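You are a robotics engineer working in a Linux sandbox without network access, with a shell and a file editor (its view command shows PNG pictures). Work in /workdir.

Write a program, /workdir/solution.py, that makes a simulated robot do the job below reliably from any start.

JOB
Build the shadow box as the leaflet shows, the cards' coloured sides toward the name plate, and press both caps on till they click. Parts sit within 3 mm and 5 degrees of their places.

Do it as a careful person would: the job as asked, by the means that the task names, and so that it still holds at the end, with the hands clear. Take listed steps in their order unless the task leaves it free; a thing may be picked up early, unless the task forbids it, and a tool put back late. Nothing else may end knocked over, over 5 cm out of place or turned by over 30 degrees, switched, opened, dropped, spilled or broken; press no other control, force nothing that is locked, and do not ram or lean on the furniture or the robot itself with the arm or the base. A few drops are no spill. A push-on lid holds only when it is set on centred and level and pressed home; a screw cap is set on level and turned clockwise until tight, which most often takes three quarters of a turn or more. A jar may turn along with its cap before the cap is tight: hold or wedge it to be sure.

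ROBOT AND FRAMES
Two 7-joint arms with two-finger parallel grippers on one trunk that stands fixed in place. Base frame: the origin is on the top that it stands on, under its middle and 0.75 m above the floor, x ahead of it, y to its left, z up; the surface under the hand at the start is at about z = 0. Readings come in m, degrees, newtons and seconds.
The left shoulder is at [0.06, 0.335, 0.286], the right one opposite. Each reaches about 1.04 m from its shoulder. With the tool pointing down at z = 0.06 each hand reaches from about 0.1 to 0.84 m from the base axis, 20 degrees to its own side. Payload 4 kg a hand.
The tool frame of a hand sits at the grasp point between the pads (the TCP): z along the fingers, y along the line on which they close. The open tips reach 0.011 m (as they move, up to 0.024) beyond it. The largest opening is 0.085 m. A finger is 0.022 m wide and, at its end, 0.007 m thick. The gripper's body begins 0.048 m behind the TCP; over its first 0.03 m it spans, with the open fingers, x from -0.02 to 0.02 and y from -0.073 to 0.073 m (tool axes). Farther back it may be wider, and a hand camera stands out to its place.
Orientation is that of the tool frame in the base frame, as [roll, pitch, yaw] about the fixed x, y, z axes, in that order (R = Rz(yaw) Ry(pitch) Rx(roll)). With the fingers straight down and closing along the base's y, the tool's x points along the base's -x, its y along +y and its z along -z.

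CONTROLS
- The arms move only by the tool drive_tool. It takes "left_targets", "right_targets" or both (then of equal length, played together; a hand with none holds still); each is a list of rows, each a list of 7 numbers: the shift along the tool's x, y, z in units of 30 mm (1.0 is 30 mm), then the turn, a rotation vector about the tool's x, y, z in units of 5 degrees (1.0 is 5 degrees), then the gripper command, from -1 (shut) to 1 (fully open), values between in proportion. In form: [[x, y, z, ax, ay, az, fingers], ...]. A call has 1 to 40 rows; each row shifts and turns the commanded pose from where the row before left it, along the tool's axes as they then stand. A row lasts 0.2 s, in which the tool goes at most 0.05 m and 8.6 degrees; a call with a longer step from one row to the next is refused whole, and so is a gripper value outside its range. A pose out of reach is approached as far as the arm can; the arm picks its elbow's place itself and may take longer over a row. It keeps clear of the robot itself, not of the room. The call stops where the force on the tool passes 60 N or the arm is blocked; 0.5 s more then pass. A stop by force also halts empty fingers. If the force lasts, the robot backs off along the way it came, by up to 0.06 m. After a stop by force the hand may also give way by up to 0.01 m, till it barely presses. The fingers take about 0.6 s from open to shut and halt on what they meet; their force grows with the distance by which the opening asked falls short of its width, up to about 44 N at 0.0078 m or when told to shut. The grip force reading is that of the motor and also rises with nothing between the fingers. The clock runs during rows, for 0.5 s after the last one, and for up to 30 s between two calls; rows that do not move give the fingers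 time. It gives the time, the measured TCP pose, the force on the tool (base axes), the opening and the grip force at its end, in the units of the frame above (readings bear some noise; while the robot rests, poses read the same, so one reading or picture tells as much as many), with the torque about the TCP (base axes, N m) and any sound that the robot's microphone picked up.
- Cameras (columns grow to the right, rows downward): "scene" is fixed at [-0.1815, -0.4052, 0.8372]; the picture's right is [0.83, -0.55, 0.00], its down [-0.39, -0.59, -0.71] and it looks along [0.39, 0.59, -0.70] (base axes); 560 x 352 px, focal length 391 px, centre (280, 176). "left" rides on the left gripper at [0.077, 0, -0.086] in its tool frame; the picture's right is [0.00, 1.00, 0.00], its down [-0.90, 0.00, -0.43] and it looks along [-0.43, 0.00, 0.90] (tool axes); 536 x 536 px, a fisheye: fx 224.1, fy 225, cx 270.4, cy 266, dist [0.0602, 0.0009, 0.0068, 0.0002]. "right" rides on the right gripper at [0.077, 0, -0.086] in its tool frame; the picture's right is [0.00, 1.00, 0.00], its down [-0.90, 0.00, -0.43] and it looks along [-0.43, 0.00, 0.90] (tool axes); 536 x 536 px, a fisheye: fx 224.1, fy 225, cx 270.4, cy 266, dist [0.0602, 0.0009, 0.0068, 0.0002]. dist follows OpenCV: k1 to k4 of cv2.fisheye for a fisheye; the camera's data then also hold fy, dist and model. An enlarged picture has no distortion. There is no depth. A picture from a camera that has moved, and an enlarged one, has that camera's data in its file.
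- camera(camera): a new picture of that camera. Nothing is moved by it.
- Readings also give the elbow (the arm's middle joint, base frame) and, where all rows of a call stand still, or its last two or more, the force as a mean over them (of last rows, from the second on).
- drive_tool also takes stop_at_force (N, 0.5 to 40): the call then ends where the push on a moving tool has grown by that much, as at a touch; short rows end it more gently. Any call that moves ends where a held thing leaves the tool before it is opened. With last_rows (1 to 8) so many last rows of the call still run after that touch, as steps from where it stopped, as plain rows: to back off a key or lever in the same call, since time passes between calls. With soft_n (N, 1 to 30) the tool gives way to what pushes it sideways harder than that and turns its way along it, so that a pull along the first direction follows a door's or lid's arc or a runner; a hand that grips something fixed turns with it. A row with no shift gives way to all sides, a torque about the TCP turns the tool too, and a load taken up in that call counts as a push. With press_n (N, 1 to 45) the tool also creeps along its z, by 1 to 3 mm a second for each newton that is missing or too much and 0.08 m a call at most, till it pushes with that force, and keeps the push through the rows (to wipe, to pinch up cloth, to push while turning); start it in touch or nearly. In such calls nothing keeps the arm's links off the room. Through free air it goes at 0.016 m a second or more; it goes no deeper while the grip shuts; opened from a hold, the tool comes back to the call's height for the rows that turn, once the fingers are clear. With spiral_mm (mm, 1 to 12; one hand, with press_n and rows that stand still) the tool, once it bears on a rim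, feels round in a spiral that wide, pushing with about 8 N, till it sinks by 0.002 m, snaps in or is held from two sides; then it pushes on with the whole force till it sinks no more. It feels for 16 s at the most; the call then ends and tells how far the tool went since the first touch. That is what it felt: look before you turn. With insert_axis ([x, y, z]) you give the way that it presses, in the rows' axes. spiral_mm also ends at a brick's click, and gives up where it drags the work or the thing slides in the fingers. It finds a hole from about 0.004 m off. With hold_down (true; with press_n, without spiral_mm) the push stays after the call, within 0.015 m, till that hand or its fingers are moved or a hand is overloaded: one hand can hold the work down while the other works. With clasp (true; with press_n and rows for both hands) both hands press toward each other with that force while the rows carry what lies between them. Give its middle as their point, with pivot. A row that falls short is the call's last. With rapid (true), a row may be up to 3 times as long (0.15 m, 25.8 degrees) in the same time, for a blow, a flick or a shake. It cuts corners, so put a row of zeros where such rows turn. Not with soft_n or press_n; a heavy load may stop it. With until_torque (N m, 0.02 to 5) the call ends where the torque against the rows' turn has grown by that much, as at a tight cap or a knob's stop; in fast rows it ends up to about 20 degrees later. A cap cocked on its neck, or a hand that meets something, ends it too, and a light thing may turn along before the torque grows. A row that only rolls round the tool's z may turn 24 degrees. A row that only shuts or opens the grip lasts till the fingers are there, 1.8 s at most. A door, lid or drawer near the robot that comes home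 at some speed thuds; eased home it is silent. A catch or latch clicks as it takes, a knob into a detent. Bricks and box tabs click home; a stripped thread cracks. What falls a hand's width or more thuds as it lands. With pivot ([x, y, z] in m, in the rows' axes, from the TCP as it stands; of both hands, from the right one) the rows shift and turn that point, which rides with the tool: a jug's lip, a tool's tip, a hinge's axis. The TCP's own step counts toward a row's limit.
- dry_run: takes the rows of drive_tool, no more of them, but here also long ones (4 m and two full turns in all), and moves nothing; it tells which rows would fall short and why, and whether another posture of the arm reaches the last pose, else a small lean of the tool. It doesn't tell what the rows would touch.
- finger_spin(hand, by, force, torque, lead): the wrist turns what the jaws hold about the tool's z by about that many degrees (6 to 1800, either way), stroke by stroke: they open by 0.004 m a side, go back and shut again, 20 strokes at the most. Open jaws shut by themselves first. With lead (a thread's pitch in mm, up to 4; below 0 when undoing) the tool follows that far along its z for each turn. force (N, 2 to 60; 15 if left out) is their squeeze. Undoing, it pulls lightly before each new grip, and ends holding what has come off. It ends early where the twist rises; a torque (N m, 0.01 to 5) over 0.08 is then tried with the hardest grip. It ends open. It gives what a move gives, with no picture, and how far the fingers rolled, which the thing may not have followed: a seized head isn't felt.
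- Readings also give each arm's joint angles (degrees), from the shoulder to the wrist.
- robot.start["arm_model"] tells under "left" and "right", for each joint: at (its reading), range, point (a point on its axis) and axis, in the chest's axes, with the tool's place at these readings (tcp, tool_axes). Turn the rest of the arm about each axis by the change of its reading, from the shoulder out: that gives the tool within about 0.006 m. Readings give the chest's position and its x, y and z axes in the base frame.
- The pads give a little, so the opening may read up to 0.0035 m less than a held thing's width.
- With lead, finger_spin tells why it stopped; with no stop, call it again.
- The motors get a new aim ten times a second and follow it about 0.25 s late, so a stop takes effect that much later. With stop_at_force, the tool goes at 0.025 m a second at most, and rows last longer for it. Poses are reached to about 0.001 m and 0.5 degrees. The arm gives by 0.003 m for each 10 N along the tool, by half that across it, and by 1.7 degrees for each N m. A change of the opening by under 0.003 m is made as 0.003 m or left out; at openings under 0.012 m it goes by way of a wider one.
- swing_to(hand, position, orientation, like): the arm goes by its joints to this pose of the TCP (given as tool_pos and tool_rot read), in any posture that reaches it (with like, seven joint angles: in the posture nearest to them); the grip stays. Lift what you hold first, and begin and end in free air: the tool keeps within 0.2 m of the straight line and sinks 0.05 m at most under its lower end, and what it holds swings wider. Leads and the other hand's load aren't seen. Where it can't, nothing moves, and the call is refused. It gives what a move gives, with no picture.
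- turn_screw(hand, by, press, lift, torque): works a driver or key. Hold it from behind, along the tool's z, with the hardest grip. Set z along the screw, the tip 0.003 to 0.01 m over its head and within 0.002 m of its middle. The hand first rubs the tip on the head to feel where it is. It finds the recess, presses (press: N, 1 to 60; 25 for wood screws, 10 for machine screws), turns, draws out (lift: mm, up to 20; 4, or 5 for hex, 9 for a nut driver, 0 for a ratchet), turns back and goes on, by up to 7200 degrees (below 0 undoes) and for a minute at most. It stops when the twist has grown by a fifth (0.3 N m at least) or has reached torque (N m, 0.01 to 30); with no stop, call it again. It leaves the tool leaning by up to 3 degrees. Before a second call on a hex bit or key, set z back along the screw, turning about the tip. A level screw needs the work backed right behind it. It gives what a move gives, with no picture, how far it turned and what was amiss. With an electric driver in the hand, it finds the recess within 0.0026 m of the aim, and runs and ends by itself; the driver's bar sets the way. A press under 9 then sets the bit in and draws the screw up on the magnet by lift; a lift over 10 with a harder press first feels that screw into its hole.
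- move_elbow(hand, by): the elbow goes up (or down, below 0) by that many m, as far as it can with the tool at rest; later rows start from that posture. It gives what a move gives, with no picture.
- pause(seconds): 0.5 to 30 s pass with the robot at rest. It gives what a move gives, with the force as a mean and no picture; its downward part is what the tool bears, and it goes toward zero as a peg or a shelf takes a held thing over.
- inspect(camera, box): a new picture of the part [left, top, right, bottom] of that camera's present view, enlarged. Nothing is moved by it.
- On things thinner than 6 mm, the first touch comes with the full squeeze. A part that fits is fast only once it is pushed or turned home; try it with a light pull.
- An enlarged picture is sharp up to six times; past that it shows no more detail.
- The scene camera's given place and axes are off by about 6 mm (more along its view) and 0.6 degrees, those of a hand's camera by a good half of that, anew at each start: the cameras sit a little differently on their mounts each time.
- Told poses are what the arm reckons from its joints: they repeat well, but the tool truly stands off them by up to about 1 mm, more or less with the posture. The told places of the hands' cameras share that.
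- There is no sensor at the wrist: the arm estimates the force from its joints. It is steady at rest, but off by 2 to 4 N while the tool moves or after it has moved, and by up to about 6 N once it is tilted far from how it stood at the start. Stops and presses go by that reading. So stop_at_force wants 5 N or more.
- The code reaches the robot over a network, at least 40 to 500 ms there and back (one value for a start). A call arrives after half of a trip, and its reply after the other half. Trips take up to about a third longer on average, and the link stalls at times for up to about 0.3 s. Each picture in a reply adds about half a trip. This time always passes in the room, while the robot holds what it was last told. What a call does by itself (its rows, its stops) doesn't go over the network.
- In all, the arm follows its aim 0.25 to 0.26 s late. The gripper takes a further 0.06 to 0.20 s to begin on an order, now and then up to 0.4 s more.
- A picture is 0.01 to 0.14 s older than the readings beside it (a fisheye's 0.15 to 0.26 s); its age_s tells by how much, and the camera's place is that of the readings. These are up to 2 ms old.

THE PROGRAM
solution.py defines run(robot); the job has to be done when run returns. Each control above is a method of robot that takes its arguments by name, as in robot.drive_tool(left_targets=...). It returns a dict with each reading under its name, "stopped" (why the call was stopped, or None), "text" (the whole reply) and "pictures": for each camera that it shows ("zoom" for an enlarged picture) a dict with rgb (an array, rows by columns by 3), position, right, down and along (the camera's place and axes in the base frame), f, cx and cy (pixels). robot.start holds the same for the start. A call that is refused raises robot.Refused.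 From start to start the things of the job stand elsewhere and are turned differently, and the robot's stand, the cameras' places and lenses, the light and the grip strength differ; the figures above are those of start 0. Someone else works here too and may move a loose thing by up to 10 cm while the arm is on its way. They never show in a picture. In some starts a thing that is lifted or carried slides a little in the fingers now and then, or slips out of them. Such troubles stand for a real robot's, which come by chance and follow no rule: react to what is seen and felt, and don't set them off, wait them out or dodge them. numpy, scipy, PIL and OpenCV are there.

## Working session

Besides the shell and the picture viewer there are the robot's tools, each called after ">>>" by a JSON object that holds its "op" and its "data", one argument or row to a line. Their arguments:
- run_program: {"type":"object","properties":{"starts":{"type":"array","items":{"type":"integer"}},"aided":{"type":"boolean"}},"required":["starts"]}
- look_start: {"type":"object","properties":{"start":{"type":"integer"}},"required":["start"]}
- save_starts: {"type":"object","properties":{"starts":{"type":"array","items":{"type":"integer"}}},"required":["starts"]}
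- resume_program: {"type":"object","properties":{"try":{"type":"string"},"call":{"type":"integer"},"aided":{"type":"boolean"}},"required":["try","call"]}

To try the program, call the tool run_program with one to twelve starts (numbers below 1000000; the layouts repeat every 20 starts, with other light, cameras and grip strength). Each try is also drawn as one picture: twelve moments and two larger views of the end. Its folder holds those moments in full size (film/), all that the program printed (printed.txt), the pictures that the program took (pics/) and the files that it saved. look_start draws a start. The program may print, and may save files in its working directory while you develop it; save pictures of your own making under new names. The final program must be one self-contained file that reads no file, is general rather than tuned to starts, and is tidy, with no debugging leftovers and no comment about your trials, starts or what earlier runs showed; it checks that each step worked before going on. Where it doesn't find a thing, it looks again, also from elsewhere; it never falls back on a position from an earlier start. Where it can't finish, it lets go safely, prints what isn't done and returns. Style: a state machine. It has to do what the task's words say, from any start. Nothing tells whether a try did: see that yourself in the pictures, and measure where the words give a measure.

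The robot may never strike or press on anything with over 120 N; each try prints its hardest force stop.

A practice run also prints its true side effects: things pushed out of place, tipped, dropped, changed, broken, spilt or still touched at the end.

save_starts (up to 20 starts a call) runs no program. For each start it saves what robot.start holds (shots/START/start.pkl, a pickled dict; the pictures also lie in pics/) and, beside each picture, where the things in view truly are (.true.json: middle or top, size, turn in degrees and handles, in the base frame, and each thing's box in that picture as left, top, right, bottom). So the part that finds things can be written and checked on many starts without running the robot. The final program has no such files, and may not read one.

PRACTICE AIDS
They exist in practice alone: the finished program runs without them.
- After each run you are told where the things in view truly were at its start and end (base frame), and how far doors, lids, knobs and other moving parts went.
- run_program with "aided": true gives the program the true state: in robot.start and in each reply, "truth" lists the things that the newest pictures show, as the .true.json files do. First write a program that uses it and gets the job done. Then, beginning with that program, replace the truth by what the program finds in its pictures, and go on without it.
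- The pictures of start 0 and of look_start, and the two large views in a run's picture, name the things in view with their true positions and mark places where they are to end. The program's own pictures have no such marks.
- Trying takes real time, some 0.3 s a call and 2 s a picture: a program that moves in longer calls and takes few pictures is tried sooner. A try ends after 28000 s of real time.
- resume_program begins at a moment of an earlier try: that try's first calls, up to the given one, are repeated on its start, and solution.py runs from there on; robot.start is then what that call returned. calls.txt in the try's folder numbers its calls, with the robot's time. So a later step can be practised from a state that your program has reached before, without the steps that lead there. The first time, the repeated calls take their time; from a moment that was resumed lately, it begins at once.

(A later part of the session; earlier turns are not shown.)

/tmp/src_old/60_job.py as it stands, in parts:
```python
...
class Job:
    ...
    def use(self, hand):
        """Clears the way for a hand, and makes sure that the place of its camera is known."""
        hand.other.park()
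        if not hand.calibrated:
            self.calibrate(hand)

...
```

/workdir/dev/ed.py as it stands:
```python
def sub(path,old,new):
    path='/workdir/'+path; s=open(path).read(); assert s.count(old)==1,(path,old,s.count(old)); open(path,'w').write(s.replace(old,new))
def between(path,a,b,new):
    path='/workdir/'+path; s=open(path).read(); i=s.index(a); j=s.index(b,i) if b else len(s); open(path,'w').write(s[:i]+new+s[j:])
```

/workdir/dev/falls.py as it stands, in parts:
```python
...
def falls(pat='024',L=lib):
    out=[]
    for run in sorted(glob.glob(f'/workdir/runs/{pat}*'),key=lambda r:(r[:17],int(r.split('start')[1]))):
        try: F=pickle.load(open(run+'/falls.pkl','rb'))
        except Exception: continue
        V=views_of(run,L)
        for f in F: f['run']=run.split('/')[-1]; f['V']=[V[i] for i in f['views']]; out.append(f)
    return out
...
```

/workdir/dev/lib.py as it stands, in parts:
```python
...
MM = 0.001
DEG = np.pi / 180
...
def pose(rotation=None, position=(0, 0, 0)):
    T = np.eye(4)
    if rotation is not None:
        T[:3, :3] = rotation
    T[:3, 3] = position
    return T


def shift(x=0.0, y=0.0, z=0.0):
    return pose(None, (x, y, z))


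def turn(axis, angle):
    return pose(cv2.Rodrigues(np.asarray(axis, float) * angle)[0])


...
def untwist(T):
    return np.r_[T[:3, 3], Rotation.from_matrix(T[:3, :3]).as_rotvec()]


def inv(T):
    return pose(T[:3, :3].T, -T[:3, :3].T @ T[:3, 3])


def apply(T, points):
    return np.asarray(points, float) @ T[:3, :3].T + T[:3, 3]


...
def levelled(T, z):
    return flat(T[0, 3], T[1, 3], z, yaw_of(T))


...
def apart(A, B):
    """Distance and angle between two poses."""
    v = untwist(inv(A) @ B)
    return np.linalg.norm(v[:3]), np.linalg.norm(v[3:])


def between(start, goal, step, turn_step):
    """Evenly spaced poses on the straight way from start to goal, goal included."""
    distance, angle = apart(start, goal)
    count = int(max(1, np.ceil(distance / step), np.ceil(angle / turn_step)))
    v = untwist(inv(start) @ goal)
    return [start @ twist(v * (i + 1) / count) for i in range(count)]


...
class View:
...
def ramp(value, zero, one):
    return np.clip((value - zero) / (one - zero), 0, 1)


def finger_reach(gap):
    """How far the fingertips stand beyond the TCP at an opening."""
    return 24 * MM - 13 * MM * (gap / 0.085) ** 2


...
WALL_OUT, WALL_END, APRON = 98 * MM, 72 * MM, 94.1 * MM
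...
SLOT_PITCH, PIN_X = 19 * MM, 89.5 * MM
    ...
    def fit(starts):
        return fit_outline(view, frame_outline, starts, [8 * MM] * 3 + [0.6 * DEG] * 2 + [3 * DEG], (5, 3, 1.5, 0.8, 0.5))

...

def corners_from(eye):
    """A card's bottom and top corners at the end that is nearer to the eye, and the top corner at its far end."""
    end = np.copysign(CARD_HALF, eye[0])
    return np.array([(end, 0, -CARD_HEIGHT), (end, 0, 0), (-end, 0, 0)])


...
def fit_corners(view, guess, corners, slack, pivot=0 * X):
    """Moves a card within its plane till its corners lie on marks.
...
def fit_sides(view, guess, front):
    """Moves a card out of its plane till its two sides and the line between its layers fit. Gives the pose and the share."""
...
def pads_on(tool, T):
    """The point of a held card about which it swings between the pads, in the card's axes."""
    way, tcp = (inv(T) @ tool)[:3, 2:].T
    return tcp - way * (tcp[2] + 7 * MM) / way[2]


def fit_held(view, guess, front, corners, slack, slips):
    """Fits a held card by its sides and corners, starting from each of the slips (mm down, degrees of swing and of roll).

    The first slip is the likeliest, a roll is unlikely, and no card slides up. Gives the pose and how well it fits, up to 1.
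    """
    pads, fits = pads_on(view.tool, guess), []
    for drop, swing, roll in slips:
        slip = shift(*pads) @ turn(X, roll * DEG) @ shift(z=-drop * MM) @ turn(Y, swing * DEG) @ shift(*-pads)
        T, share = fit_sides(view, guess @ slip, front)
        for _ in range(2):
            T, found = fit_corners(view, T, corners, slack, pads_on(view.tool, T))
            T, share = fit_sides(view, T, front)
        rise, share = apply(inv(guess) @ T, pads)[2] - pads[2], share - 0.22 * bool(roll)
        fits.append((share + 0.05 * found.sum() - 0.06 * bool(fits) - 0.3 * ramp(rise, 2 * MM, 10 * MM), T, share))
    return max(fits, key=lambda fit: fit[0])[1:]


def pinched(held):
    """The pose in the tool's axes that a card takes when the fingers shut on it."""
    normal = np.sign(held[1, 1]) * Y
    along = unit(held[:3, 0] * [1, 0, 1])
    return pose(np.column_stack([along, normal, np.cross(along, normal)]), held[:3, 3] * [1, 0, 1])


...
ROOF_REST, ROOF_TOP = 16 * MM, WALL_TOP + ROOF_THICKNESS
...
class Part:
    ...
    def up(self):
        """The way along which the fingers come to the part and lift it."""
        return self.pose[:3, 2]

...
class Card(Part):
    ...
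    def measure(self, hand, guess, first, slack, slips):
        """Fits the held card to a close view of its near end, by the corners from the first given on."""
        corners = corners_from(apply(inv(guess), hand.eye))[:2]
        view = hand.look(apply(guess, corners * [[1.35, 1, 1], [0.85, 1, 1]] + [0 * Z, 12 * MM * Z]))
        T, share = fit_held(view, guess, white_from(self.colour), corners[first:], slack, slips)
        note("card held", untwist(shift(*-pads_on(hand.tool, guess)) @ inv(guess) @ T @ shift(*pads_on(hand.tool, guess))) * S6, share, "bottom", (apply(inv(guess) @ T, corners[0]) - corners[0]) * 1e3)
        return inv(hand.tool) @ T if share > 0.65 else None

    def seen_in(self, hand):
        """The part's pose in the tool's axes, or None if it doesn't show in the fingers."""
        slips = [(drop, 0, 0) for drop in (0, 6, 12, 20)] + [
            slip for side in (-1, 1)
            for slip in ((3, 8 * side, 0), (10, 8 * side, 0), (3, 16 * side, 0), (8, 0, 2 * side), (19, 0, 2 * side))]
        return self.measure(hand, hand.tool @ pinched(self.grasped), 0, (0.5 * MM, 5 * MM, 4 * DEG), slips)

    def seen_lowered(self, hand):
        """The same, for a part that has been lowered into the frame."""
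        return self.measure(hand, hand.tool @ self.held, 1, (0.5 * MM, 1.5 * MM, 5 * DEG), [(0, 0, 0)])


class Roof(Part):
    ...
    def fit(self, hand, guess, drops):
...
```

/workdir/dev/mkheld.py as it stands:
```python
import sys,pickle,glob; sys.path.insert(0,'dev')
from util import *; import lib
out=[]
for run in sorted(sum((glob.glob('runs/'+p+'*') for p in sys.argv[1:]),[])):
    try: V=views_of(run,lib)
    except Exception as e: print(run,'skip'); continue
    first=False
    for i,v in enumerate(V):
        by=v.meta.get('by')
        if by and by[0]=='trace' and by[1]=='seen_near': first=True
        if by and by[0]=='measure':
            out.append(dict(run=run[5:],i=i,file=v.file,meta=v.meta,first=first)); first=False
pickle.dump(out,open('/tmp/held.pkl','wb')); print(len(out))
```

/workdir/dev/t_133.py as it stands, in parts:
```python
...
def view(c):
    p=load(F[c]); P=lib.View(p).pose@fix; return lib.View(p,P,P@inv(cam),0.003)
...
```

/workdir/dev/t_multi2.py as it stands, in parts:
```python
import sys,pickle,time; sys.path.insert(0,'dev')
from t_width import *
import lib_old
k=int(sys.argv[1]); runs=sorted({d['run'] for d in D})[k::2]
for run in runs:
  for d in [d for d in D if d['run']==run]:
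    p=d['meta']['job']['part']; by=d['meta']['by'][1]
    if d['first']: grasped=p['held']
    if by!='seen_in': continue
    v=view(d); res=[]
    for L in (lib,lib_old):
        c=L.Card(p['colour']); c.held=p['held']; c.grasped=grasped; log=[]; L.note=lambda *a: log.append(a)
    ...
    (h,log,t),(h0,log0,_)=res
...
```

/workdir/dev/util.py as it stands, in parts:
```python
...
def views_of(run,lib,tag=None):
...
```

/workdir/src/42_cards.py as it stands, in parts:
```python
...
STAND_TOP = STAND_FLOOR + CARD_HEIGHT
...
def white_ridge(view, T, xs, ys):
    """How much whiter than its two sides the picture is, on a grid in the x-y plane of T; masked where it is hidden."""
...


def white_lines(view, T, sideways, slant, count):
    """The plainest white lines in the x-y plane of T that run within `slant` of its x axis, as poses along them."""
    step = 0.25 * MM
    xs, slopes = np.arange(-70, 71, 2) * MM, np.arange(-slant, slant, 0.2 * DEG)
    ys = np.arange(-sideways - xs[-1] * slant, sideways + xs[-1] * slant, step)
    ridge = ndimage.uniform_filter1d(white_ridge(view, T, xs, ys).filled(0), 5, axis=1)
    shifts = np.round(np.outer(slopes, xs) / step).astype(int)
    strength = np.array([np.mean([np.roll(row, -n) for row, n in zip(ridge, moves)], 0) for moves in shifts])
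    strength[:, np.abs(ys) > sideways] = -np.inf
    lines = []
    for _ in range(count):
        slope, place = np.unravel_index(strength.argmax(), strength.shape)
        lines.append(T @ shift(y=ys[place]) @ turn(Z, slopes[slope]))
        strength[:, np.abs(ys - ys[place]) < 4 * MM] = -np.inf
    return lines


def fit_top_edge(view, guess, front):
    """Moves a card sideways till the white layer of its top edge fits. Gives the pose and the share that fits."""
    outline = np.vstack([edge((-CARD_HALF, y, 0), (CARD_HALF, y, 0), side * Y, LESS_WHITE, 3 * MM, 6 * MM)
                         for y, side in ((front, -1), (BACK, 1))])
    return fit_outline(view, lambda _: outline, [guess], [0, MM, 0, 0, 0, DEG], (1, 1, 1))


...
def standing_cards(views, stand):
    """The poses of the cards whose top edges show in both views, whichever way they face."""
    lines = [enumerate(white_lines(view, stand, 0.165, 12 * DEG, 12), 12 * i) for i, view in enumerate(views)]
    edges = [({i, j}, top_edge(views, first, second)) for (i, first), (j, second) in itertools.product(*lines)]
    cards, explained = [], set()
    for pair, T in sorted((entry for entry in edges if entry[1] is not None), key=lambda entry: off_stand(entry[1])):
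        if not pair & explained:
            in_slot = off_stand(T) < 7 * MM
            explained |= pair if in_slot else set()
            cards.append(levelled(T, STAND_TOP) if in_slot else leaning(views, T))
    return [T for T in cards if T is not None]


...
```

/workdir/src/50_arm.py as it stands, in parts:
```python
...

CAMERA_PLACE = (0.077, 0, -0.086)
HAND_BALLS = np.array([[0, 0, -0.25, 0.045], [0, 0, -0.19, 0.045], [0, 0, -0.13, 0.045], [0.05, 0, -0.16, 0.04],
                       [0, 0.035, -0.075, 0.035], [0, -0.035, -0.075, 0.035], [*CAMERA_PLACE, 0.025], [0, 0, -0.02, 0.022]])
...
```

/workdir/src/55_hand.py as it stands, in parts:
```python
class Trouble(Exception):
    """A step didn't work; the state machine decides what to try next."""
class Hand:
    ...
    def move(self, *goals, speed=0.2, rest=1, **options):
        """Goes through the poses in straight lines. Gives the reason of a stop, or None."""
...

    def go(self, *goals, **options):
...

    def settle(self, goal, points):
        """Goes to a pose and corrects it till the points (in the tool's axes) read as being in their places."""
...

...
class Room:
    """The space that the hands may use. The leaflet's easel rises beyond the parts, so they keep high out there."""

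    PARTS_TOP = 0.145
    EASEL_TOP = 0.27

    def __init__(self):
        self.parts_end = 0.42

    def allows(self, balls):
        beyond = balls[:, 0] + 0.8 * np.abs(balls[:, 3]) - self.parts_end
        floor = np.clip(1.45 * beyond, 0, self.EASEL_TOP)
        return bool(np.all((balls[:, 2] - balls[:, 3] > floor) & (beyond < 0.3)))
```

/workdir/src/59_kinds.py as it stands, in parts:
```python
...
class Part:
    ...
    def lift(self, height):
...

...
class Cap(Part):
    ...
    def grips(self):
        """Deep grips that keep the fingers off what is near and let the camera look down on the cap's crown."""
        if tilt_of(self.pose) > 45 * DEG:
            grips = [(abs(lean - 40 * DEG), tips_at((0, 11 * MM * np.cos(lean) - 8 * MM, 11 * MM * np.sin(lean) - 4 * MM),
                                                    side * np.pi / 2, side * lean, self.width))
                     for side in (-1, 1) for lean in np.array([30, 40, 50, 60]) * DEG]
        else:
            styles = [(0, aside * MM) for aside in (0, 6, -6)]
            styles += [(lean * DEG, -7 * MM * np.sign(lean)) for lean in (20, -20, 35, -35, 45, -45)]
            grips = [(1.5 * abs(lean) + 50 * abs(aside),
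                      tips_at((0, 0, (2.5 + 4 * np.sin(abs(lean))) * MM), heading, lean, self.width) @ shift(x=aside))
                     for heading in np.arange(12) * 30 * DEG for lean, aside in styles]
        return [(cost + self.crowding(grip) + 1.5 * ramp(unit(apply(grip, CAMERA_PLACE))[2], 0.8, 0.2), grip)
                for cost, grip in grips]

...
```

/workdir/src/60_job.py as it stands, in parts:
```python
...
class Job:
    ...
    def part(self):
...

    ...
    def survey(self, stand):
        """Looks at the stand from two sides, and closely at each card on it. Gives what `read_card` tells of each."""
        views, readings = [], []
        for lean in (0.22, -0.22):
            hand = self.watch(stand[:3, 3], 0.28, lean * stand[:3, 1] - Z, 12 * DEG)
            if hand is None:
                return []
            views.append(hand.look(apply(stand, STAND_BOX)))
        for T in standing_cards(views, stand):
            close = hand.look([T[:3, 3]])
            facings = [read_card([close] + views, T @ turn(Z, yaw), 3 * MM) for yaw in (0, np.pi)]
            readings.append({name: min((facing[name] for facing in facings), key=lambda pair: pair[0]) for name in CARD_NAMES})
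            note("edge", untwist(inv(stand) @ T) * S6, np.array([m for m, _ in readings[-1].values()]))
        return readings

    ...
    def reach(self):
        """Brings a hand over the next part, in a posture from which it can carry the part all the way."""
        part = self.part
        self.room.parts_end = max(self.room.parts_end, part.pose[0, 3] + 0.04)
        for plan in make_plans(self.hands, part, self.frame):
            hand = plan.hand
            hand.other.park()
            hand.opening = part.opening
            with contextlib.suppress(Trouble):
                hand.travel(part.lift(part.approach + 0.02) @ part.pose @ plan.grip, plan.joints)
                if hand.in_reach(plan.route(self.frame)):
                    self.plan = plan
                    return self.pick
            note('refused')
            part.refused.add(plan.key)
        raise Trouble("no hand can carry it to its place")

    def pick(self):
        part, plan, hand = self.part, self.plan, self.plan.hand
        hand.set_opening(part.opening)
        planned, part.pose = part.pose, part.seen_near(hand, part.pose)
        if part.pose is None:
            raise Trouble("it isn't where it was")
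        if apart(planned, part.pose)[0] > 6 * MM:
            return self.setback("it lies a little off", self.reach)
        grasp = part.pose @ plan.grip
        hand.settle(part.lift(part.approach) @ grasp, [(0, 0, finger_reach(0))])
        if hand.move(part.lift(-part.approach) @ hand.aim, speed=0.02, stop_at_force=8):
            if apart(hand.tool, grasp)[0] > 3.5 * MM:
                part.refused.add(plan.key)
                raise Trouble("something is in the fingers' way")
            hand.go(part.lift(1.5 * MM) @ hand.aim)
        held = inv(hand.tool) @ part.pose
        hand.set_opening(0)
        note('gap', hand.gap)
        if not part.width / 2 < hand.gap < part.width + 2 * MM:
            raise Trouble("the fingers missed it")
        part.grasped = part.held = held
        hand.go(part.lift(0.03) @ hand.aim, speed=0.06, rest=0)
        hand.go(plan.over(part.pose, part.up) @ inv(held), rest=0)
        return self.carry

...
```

View /tmp/m.png

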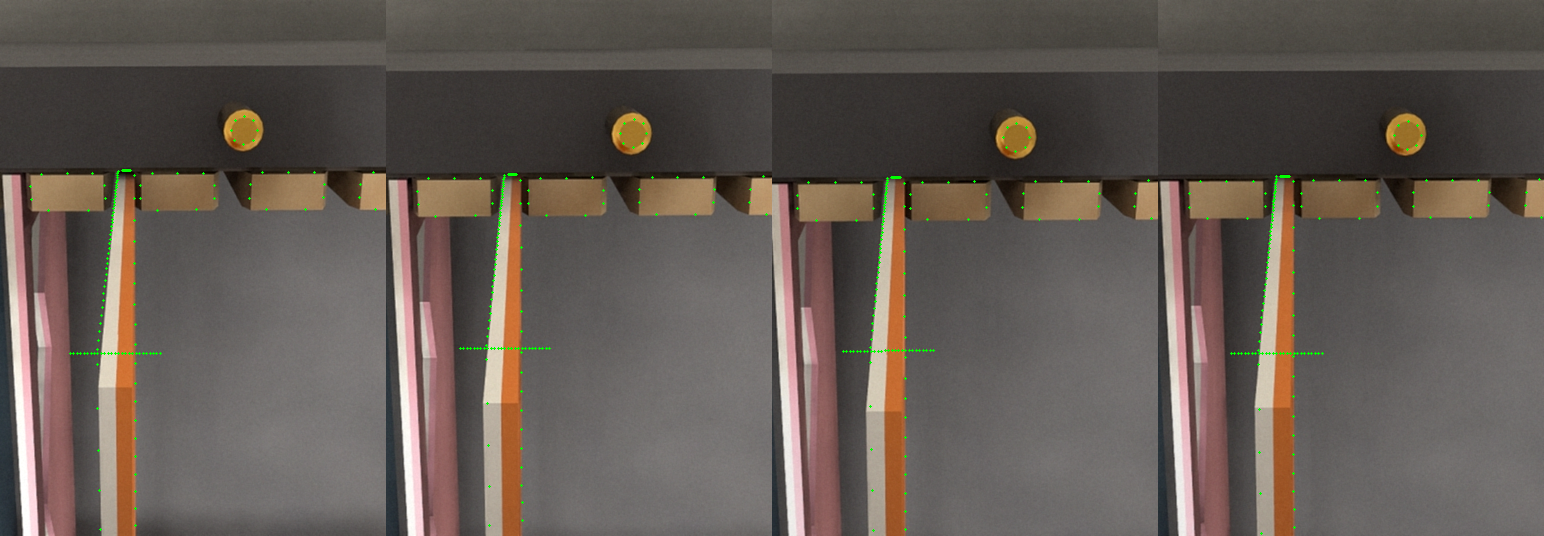

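```bash
cd /workdir; cp dev/lib.py dev/lib_old.py; python - <<'E'
import sys; sys.path.insert(0,'dev')
from ed import *
sub('src/59_kinds.py','''        slips = [(drop, 0, 0) for drop in (0, 6, 12, 20)] + [
            slip for side in (-1, 1)
            for slip in ((3, 8 * side, 0), (10, 8 * side, 0), (3, 16 * side, 0), (8, 0, 2 * side), (19, 0, 2 * side))]
        return self.measure(hand, hand.tool @ pinched(self.grasped), 0, (0.5 * MM, 5 * MM, 4 * DEG), slips)
''','''        return self.measure(hand, hand.tool @ pinched(self.grasped), 0, (0.5 * MM, 5 * MM, 4 * DEG), SLIPS)
''')
sub('src/59_kinds.py','[(0, 0, 0)])','SLIPS[:1])')
sub('src/42_cards.py','''def corners_from(eye):''','''# How a card may slip in the fingers: mm down, mm along, degrees of swing, degrees of roll, and how unlikely that is.
SLIPS = [(0, 0, 0, 0, 0.0)] + [(down, 0, 0, 0, 0.06) for down in (6, 12, 20)] + [
    (down, side * along, side * swing, side * roll, doubt) for side in (-1, 1) for down, along, swing, roll, doubt in (
        (3, 0, 8, 0, 0.06), (10, 0, 8, 0, 0.06), (3, 0, 16, 0, 0.06),
        (0, 3, 0, 0, 0.1), (0, 6, 0, 0, 0.1), (8, 0, 0, 2, 0.28), (19, 0, 0, 2, 0.28))]


def corners_from(eye):''')
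between('src/42_cards.py','def fit_held(','def pinched(','''def fit_held(view, guess, front, corners, slack, slips):
    """Fits a held card by its sides and corners, starting from each of the slips; no card slides up.

    Gives the pose and how well it fits, up to 1.
    """
    pads, fits = pads_on(view.tool, guess), []
    for down, along, swing, roll, doubt in slips:
        slip = turn(X, roll * DEG) @ shift(along * MM, 0, -down * MM) @ turn(Y, swing * DEG)
        T, share = fit_sides(view, guess @ shift(*pads) @ slip @ shift(*-pads), front)
        for _ in range(2):
            T, found = fit_corners(view, T, corners, slack, pads_on(view.tool, T))
            T, share = fit_sides(view, T, front)
        rise = apply(inv(guess) @ T, pads)[2] - pads[2]
        fits.append((0.05 * found.sum() - 0.3 * ramp(rise, 2 * MM, 10 * MM) + share - doubt, T, share - doubt))
    return max(fits, key=lambda fit: fit[0])[1:]


''')
sub('src/59_kinds.py','return inv(hand.tool) @ T if share > 0.65 else None\n\n    def seen_in','return inv(hand.tool) @ T if share > 0.62 else None\n\n    def seen_in')
E
grep -n "def fit_held" -B3 -A22 src/42_cards.py | tail -12; sh dev/mklib.sh; python dev/t_133.py; python dev/mkheld.py 020 021 022 023 025 027;  (timeout 570 python dev/t_multi2.py 0 > /tmp/a0.txt 2>&1 & timeout 570 python dev/t_multi2.py 1 > /tmp/a1.txt 2>&1; wait); cat /tmp/a0.txt /tmp/a1.txt
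```

```text
262-            T, found = fit_corners(view, T, corners, slack, pads_on(view.tool, T))
263-            T, share = fit_sides(view, T, front)
264-        rise = apply(inv(guess) @ T, pads)[2] - pads[2]
265-        fits.append((0.05 * found.sum() - 0.3 * ramp(rise, 2 * MM, 10 * MM) + share - doubt, T, share - doubt))
266-    return max(fits, key=lambda fit: fit[0])[1:]
267-
268-
269-def pinched(held):
270-    """The pose in the tool's axes that a card takes when the fingers shut on it."""
271-    normal = np.sign(held[1, 1]) * Y
272-    along = unit(held[:3, 0] * [1, 0, 1])
273-    return pose(np.column_stack([along, normal, np.cross(along, normal)]), held[:3, 3] * [1, 0, 1])
151
    frame [0.33 0.34 0.   0.   0.   0.18] 0.9050279329608939
    card held [-0.05 -0.1   1.25  0.02  0.65  0.14] 1.0 bottom [-1.21  0.06  0.67]
    expected corners in slot axes [-80.66  -0.45 -11.9   79.34  -0.53 -12.77] eye [107.35  -2.18 181.33]
    card held [-0.11 -0.05  0.36  0.07 -5.91 -0.35] 0.6410256410256411 bottom [10.22 -0.29  6.27]
165
    frame [-0.08 -0.09  0.    0.    0.    0.01] 0.9019607843137255
    card held [-2.98 -0.15 -0.62  0.05 -1.24  0.11] 0.9 bottom [-0.77  0.05  0.53]
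    expected corners in slot axes [-79.71  -0.03 -13.08  80.19  -0.28  -7.3 ] eye [106.08  -1.35 187.17]
    card held [ 0.    0.11 -0.    0.05  0.01 -0.12] 0.9931506849315068 bottom [-0.02  0.1  -0.01]
176
    frame [0.07 0.09 0.   0.   0.   0.  ] 0.8732394366197183
    card held [-2.98 -0.11 -0.62  0.06 -1.24  0.06] 0.9 bottom [-0.77  0.05  0.53]
    expected corners in slot axes [-79.27  -0.29 -11.06  80.64  -0.68  -5.73] eye [107.08  -1.65 188.66]
    card held [ 0.    0.01 -0.    0.07  0.05 -0.01] 1.0 bottom [-0.08  0.12 -0.04]
187
    frame [-0.27 -0.16  0.    0.    0.   -0.01] 0.9152542372881356
    card held [-2.98 -0.08 -0.62  0.04 -1.23  0.01] 0.9 bottom [-0.78  0.    0.53]
    expected corners in slot axes [-79.25  -0.02 -13.08  80.61  -0.24  -6.42] eye [105.43  -1.   188.19]
    card held [ 0.    0.02 -0.    0.03  0.02 -0.  ] 0.993103448275862 bottom [-0.03  0.08 -0.02]
(536, 536, 3)
runs/020_start50 skip
runs/022_start61 skip
688
Still running in the background as job /tmp/bash_jobs.1000/f3c26ddc3686 (pid 10981).
```

```bash
cat /tmp/a0.txt /tmp/a1.txt; cd /workdir; cat dev/t_lean2.py dev/falls.py | head -70
```

```text
023_start70 31 pink t 2.6 [-0.01  0.08 -6.2  -0.02  3.15  0.04] share 0.81 (0.87) gap 0.0027 diff [-0.  0.  0.]
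025_start112 38 red t 1.5 [-0.    0.33 -0.67 -0.14  1.31 -0.49] share 0.82 (0.82) gap 0.0028 diff [-0. -0.  0.]
021_start49 35 pink t 2.3 [ -0.66   0.16 -10.15  -0.03   5.5    0.01] share 0.80 (0.86) gap 0.0027 diff [ 0. -0.  0.]
021_start49 37 pink t 2.4 [-0.    0.03 -8.59 -0.01  5.99  0.05] share 0.80 (0.86) gap 0.0027 diff [-0.  0.  0.]
021_start49 41 pink t 2.6 [ -0.74   0.17 -11.04  -0.03   6.84   0.03] share 0.80 (0.86) gap 0.0027 diff [-0. -0. -0.]
021_start49 43 pink t 2.5 [ -0.81   0.18 -11.67  -0.09   7.56   0.05] share 0.80 (0.86) gap 0.0027 diff [ 0. -0.  0.]
021_start60 40 red t 1.9 [ 0.03 -0.18  1.71  0.13 -1.25 -0.11] share 0.75 (0.75) gap 0.0029 diff [0. 0. 0.]
025_start103 48 teal t 2.1 [ 3.25  0.32 -9.13  2.71  0.93  0.08] share 0.90 (0.78) gap 0.0032 diff [ 1.59  0.26 13.87]
025_start103 50 teal t 2.0 [  0.21   0.42 -23.48   2.67   0.14  -0.02] share 0.72 (0.78) gap 0.0029 diff [-0. -0.  0.]
025_start103 52 teal t 2.5 [ 3.16  0.28 -9.36  2.26  0.9   0.07] share 0.90 (0.78) gap 0.0029 diff [ 1.53  0.19 13.49]
import sys,pickle; sys.path.insert(0,'dev')
from util import *; import lib; from lib import *
np.set_printoptions(suppress=True,linewidth=250,precision=0)
C=pickle.load(open('/tmp/lean.pkl','rb'))
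A=np.arange(-40,41,2)
for run,name,vs,T,P in C:
    V=[View(load(f),m['pose'],m['tool'],m['gap']) for f,m in vs]
    print(run,name); print('      ',' '.join('%3d'%a for a in A))
    for v in V:
        for label,reach,least in(('old',1.2,5),('tight',0.6,4)):
            row=[]
            for a in A:
                TT=T@turn(X,a*DEG)
                if label=='old': ends=np.vstack([edge((x,0,-0.005),(x,0,-0.075),unit(x*X),ANY_STEP) for x in(-CARD_HALF,CARD_HALF)])
                else:
                    ends=box_outline((-CARD_HALF,-BACK,-CARD_HEIGHT),(CARD_HALF,BACK,0),apply(inv(TT),v.eye),ANY_STEP,2*MM); ends=ends[ends[:,5]!=0]
                ends=ends[v.shows(apply(TT,ends[:,:3]))]
                row.append(find_edges(v,TT,ends,reach*MM,least)[-1].mean() if len(ends) else 0)
            print('%6s'%label,' '.join('%3d'%(100*r) for r in row))
import sys,pickle,glob; sys.path.insert(0,'/workdir/dev')
from util import *; import lib
def falls(pat='024',L=lib):
    out=[]
    for run in sorted(glob.glob(f'/workdir/runs/{pat}*'),key=lambda r:(r[:17],int(r.split('start')[1]))):
        try: F=pickle.load(open(run+'/falls.pkl','rb'))
        except Exception: continue
        V=views_of(run,L)
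        for f in F: f['run']=run.split('/')[-1]; f['V']=[V[i] for i in f['views']]; out.append(f)
    return out
if __name__=='__main__':
    ims=[]
    for i,f in enumerate(falls(sys.argv[1])):
        im=cv2.resize(f['V'][1].image[...,:3],(330,330),interpolation=cv2.INTER_AREA).astype(np.uint8).copy()
        cv2.putText(im,f"{i} {f['run'][9:]} {f['name']}",(4,16),0,0.55,(255,0,0),2); ims.append(im)
    while len(ims)%6: ims.append(ims[0]*0)
    save('/tmp/m.png',np.vstack([np.hstack(ims[i:i+6]) for i in range(0,len(ims),6)]))
```

```bash
cd /workdir; cp dev/lib.py dev/lib_old.py; python dev/falls.py 024; python - <<'E'
import sys; sys.path.insert(0,'dev')
from falls import *
F=falls(); print(F[0].keys(), len(F[0]['V']),[v.meta['by'] for v in F[0]['V']])
E
cat dev/exp7.py | head -60
```

```text
dict_keys(['name', 'spot', 'views', 'truth', 'stand', 'frame', 'others', 'run', 'V']) 3 [['falling', 'run'], ['falling', 'run'], ['falling', 'run']]
# practice harness: lets cards go early in the carry, and records how they lie
def step(state):
    job=JOB[0]; TAG[0]=state.__name__; note(TAG[0],job.part.name if job.open_parts else '',job.hands[0].readings['clock'])
def run(robot):
    job=Job(robot); JOB[0]=job
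    rng=np.random.default_rng(int(abs(robot.start['left_tool_pos'][0]*1e4+robot.start['right_tool_pos'][1]*3e4)))
    k=int(rng.integers(0,4)); drops={k,k+3}
    carry=Job.carry; FALLS=[]
    def falling(self):
        i=self.cards.index(self.part)
        if i not in drops: return carry(self)
        plan,hand=self.plan,self.plan.hand
        goals=tuple(plan.way(hand.aim@inv(plan.grip),plan.hover(self.frame)@inv(self.part.held)@inv(plan.grip)))
        poses=[T for a,b in zip((hand.aim,)+goals,goals) for T in between(a,b,0.04,8*DEG)]
        r=min(int(rng.integers(1,6)),len(poses)-1); poses=poses[:r+2]
        rows=[hand.row(a,b) for a,b in zip([hand.aim]+poses,poses)]
        for row in rows[r:]: row[6]=-0.5
        reply=robot.drive_tool(**{hand.side+'_targets':rows}); hand.readings.update(reply); hand.aim=hand.tool; hand.opening=0.022
        spot=apply(hand.tool@self.part.held,0*X)*[1,1,0]; name=self.part.colour; TAG[0]='fallen'; first=len(VIEWS); truth=None
        hand.rise()
        for sight,d in ((-Z,0.45),(0.22*X-Z,0.36),(-0.22*X-Z,0.36)):
            h=self.watch(spot+0.05*Z,d,sight,12*DEG)
            if h: h.look(spot+box_corners((-0.22,-0.22,0.05),(0.22,0.22,0.05)))
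        for t in robot.camera(camera=h.side if h else hand.side).get('truth',[]):
            if name+' ' in t['name'] and 'card' in t['name']: truth=t
        print('DROP',name,'row',r,'at',spot[:2].round(3),truth and {k:v for k,v in truth.items() if k not in('name','box','size')})
        FALLS.append(dict(name=name,spot=spot,views=list(range(first,len(VIEWS))),truth=truth,stand=self.stand,frame=self.frame,
                          others={c.colour:c.pose for c in self.cards[i+1:]})); pickle.dump(FALLS,open('falls.pkl','wb'))
        self.part.fitted=True; self.part.held=None
        if i==max(drops): raise SystemError
        return self.next_part
    falling.__name__='carry'; Job.carry=falling
    global PATIENCE; PATIENCE=1
    try: job.run()
    except SystemError: pass
```

View /tmp/m.png

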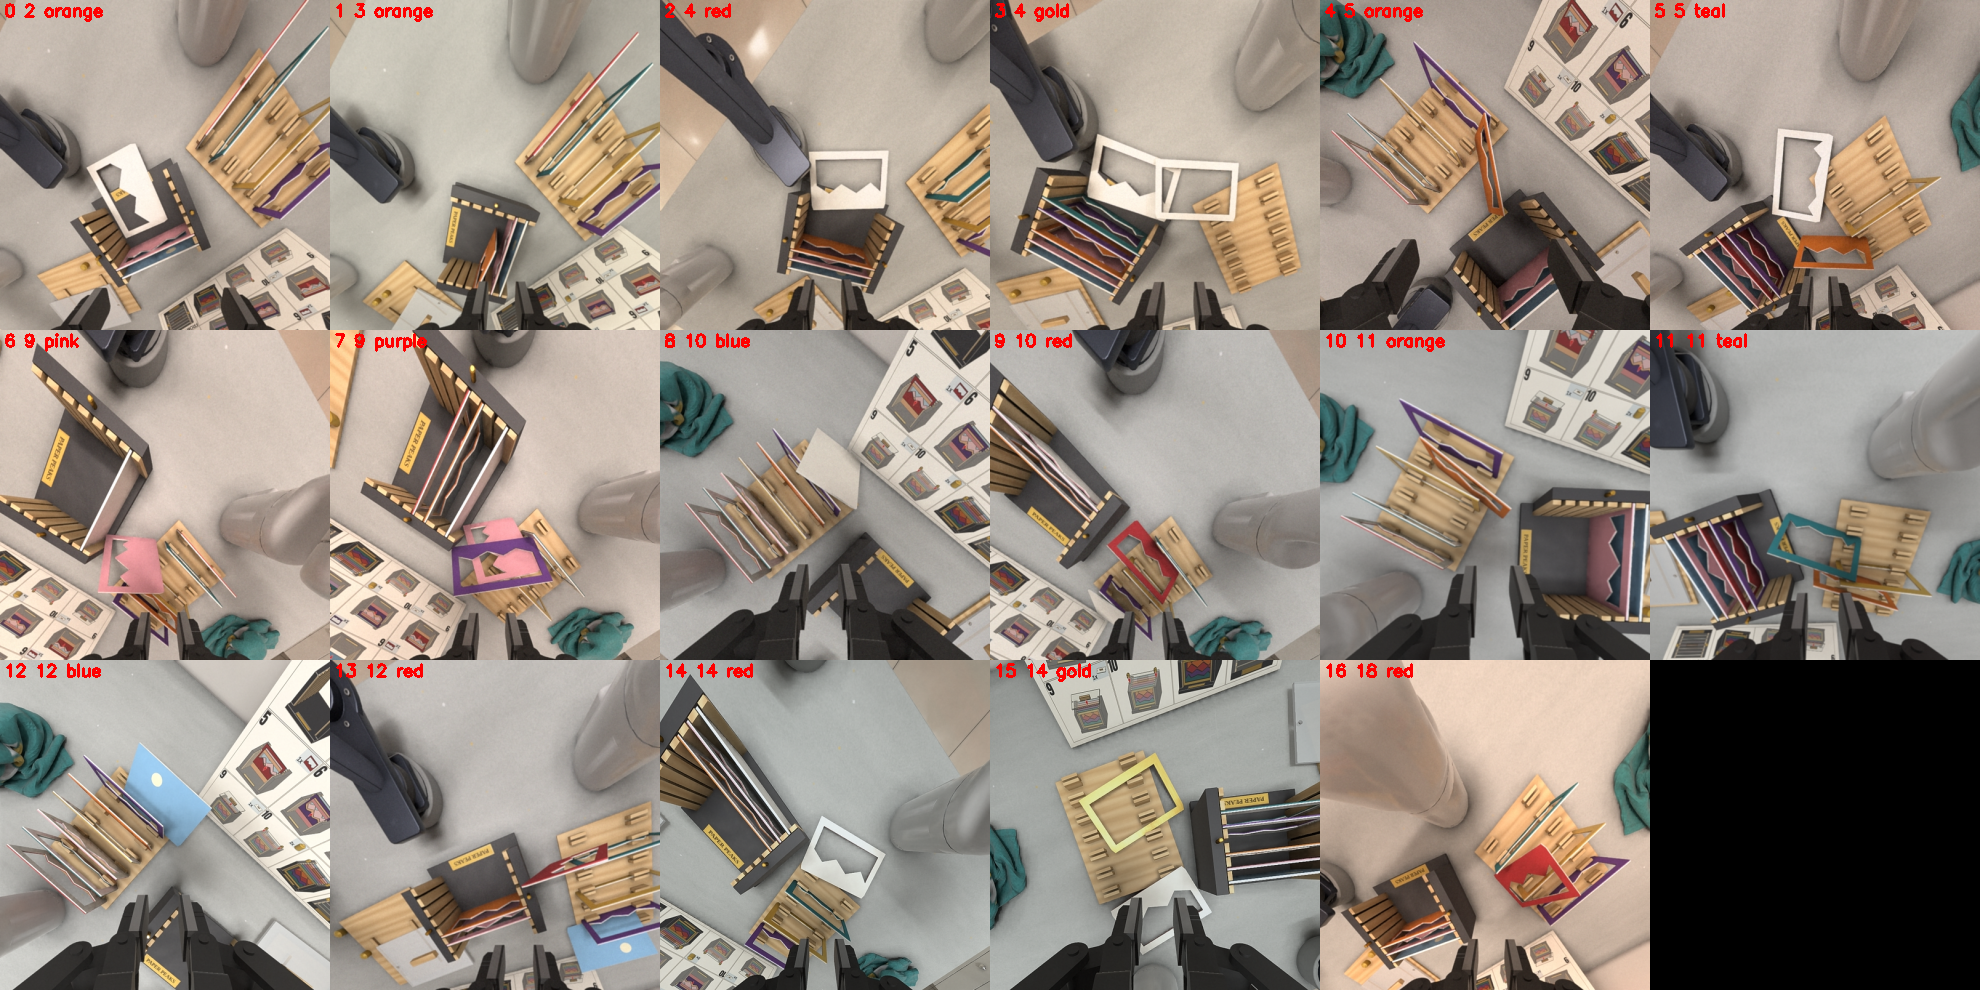

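```bash
cd /workdir; python - <<'E'
import sys; sys.path.insert(0,'dev')
from ed import *
between('src/42_cards.py','def white_lines(','def fit_top_edge(','''def white_lines(view, T, sideways, slant, count):
    """The plainest white lines in the x-y plane of T that run within `slant` of its x axis, as poses along them."""
    step = 0.25 * MM
    xs, angles = np.arange(-70, 71, 2) * MM, np.arange(-slant, slant, 0.2 * DEG)
    width = sideways + xs[-1] * np.tan(slant)
    ys = np.arange(-width, width, step)
    ridge = ndimage.uniform_filter1d(white_ridge(view, T, xs, ys).filled(0), 5, axis=1)
    shifts = np.round(np.outer(np.tan(angles), xs) / step).astype(int)
    strength = np.array([np.mean([np.roll(row, -n) for row, n in zip(ridge, moves)], 0) for moves in shifts])
    strength[:, np.abs(ys) > sideways] = -np.inf
    lines = []
    for _ in range(count):
        angle, place = np.unravel_index(strength.argmax(), strength.shape)
        lines.append(T @ shift(y=ys[place]) @ turn(Z, angles[angle]))
        strength[np.ix_(np.abs(angles - angles[angle]) < 10 * DEG, np.abs(ys - ys[place]) < 4 * MM)] = -np.inf
    return lines


''')
sub('src/42_cards.py','white_lines(view, stand, 0.165, 12 * DEG, 12), 12 * i)','white_lines(view, stand, 0.165, 40 * DEG, 14), 14 * i)')
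sub('src/55_hand.py','''    """The space that the hands may use. The leaflet's easel rises beyond the parts, so they keep high out there."""
''','''    """The space that the hands may use. They keep off the frame, and high where the leaflet's easel rises beyond the parts."""
''')
between('src/55_hand.py','''        self.parts_end = 0.42
''','''        beyond = balls''','''        self.parts_end = 0.42
        self.frame = None

    def allows(self, balls):
        if self.frame is not None:
            body = balls[:len(HAND_BALLS) - 1]
            outside = np.maximum(np.abs(apply(inv(self.frame), body[:, :3])) - (WALL_OUT, WALL_END, ROOF_TOP), 0)
            if np.any(np.linalg.norm(outside, axis=1) < body[:, 3] + 2 * MM):
                return False
''')
sub('src/50_arm.py','''CAMERA_PLACE = (0.077, 0, -0.086)
''','''# Balls (x, y, z, radius) that cover the wrist, the gripper, the camera and, last, the fingers.
CAMERA_PLACE = (0.077, 0, -0.086)
''')
sub('src/60_job.py','''        self.room.parts_end = max(self.room.parts_end, part.pose[0, 3] + 0.04)
''','''        self.room.frame, self.room.parts_end = self.frame, max(self.room.parts_end, part.pose[0, 3] + 0.04)
''')
between('src/60_job.py','''        grasp = part.pose @ plan.grip
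''','''        held = inv(hand.tool) @ part.pose
''','''        grasp = part.pose @ plan.grip
        part.refused.add(plan.key)
        hand.settle(part.lift(part.approach) @ grasp, [(0, 0, finger_reach(0))])
        if hand.move(part.lift(-part.approach) @ hand.aim, speed=0.02, stop_at_force=8):
            if apart(hand.tool, grasp)[0] > 3.5 * MM:
                raise Trouble("something is in the fingers' way")
            hand.go(part.lift(1.5 * MM) @ hand.aim)
        part.refused.remove(plan.key)
''')
sub('src/59_kinds.py','np.array([30, 40, 50, 60]) * DEG','np.array([30, 40, 50, 60, 72, 85]) * DEG')
sub('src/60_job.py','''        for T in standing_cards(views, stand):
            close''','''        fitted = [self.frame @ card.seats[0] for card in self.cards if card.fitted]
        for T in standing_cards(views, stand):
            if any(apart(T, seat)[0] < SLOT_PITCH / 2 for seat in fitted):
                continue
            close''')
E
sh dev/mklib.sh; cat > dev/t_wide.py <<'E'
import sys,glob,time; sys.path.insert(0,'dev')
from util import *; import lib,lib_old; from lib import *
np.set_printoptions(precision=1,suppress=True)
import pickle
for run in sorted(glob.glob('runs/02[01357]_*'))[int(sys.argv[1])::2]:
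    try: V=views_of(run,lib)
    except Exception: continue
    for i in range(len(V)-2):
        a,b=V[i],V[i+1]
        if a.meta['by'][0]==b.meta['by'][0]=='survey' and a.focal[0]<600 and b.focal[0]<600 and apart(a.pose,b.pose)[0]>0.05 and not (V[i-1].meta['by'][0]=='survey' and V[i-1].focal[0]<600):
            P=[x.meta['job']['part']['pose'] for x in V[i:] if x.meta['job']['part'] and x.meta['job']['part'].get('colour')=='gold' and x.meta['job']['part']['pose'] is not None]
            if not P: continue
            stand=levelled(P[0],STAND_TOP); t=time.time(); N=standing_cards([a,b],stand); t=time.time()-t; O=lib_old.standing_cards([a,b],stand)
            lost=[untwist(inv(stand)@o)*[1e3,1e3,1e3,57,57,57] for o in O if not any(apart(o,n)[0]<3e-3 for n in N)]
            new=[untwist(inv(stand)@n)*[1e3,1e3,1e3,57,57,57] for n in N if not any(apart(o,n)[0]<3e-3 for o in O)]
            print(run[5:],i,len(O),len(N),'%.1fs'%t,*(['lost',lost] if lost else []),*(['new',new] if new else []),flush=True)
E
(timeout 570 python dev/t_wide.py 0 > /tmp/a0.txt 2>&1 & timeout 570 python dev/t_wide.py 1 > /tmp/a1.txt 2>&1; wait); cat /tmp/a0.txt /tmp/a1.txt | wc -l; cat /tmp/a0.txt /tmp/a1.txt | grep "lost\|new\|Err" | sed 's/array//g' | cut -c1-220;  head -3 /tmp/a0.txt
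```

```text
63
021_start63 27 5 6 0.5s new [([ 91.8,   0.6,  -8.4, -25.7,   2.7,  18.4])]
021_start63 36 5 6 0.5s new [([ 91.6,   0.8,  -5.3, -26.6,   2.1,  18.1])]
021_start63 45 5 6 0.5s new [([ 91.8,   0.8,  -8. , -25.7,   2.8,  18.4])]
021_start63 54 3 4 0.5s lost [([  -1.4, -108.2,    0. ,    0. ,    0. ,   -0.4]), ([  2.6, -73. ,   0. ,   0. ,   0. ,  -0.4]), ([ 2.2, -1.2, 10.8, 25.9, -0.1, -0.6])] new [([ 1.6,  0.5,  0. ,  0. ,  0. , -0.6]), ([ -0.8
021_start63 58 5 6 0.5s new [([ 91.8,   0.9,  -9.1, -30. ,   4.8,  19.3])]
025_start118 12 7 8 0.5s new [([-9.9, 67.9, -9.3,  9.9,  0. ,  0. ])]
020_start40 12 7 7 0.5s
020_start43 12 7 7 0.5s
020_start45 12 7 7 0.5s
```

```bash
cd /workdir; ls; ls dev src; wc -l src/*.py
```

```text
dev
log.txt
pics
runs
shots
show_truth.py
solution.py
src
start0
dev:
base.py
build.sh
debug.py
ed.py
exp1.py
exp2.py
exp3.py
exp4.py
exp5.py
exp6.py
exp7.py
falls.py
final.py
geo1.py
geo2.py
geo3.py
geo4.py
geo5.py
lg.py
lg.sh
lib.py
lib_old.py
mkheld.py
mklib.sh
mosaic.py
pics.py
show.py
smoke.py
t_133.py
t_board.py
t_bright.py
t_cap.py
t_cardplan.py
t_col.py
t_entry.py
t_face.py
t_facing.py
t_ghost.py
t_gold.py
t_gold2.py
t_held.py
t_held2.py
t_heldstat.py
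t_lean.py
t_lean2.py
t_marks.py
t_multi.py
t_multi2.py
t_pin.py
t_plan.py
t_reg.py
t_roll2.py
t_roof.py
t_search.py
t_stand.py
t_survey.py
t_trace.py
t_wide.py
t_width.py
troubles.py
util.py

src:
00_head.py
10_geometry.py
20_view.py
30_edges.py
40_parts.py
42_cards.py
45_parts.py
50_arm.py
55_hand.py
58_plan.py
59_kinds.py
60_job.py
   10 src/00_head.py
  100 src/10_geometry.py
  141 src/20_view.py
  117 src/30_edges.py
   76 src/40_parts.py
  274 src/42_cards.py
  133 src/45_parts.py
   82 src/50_arm.py
  264 src/55_hand.py
   84 src/58_plan.py
  211 src/59_kinds.py
  436 src/60_job.py
 1928 total
```

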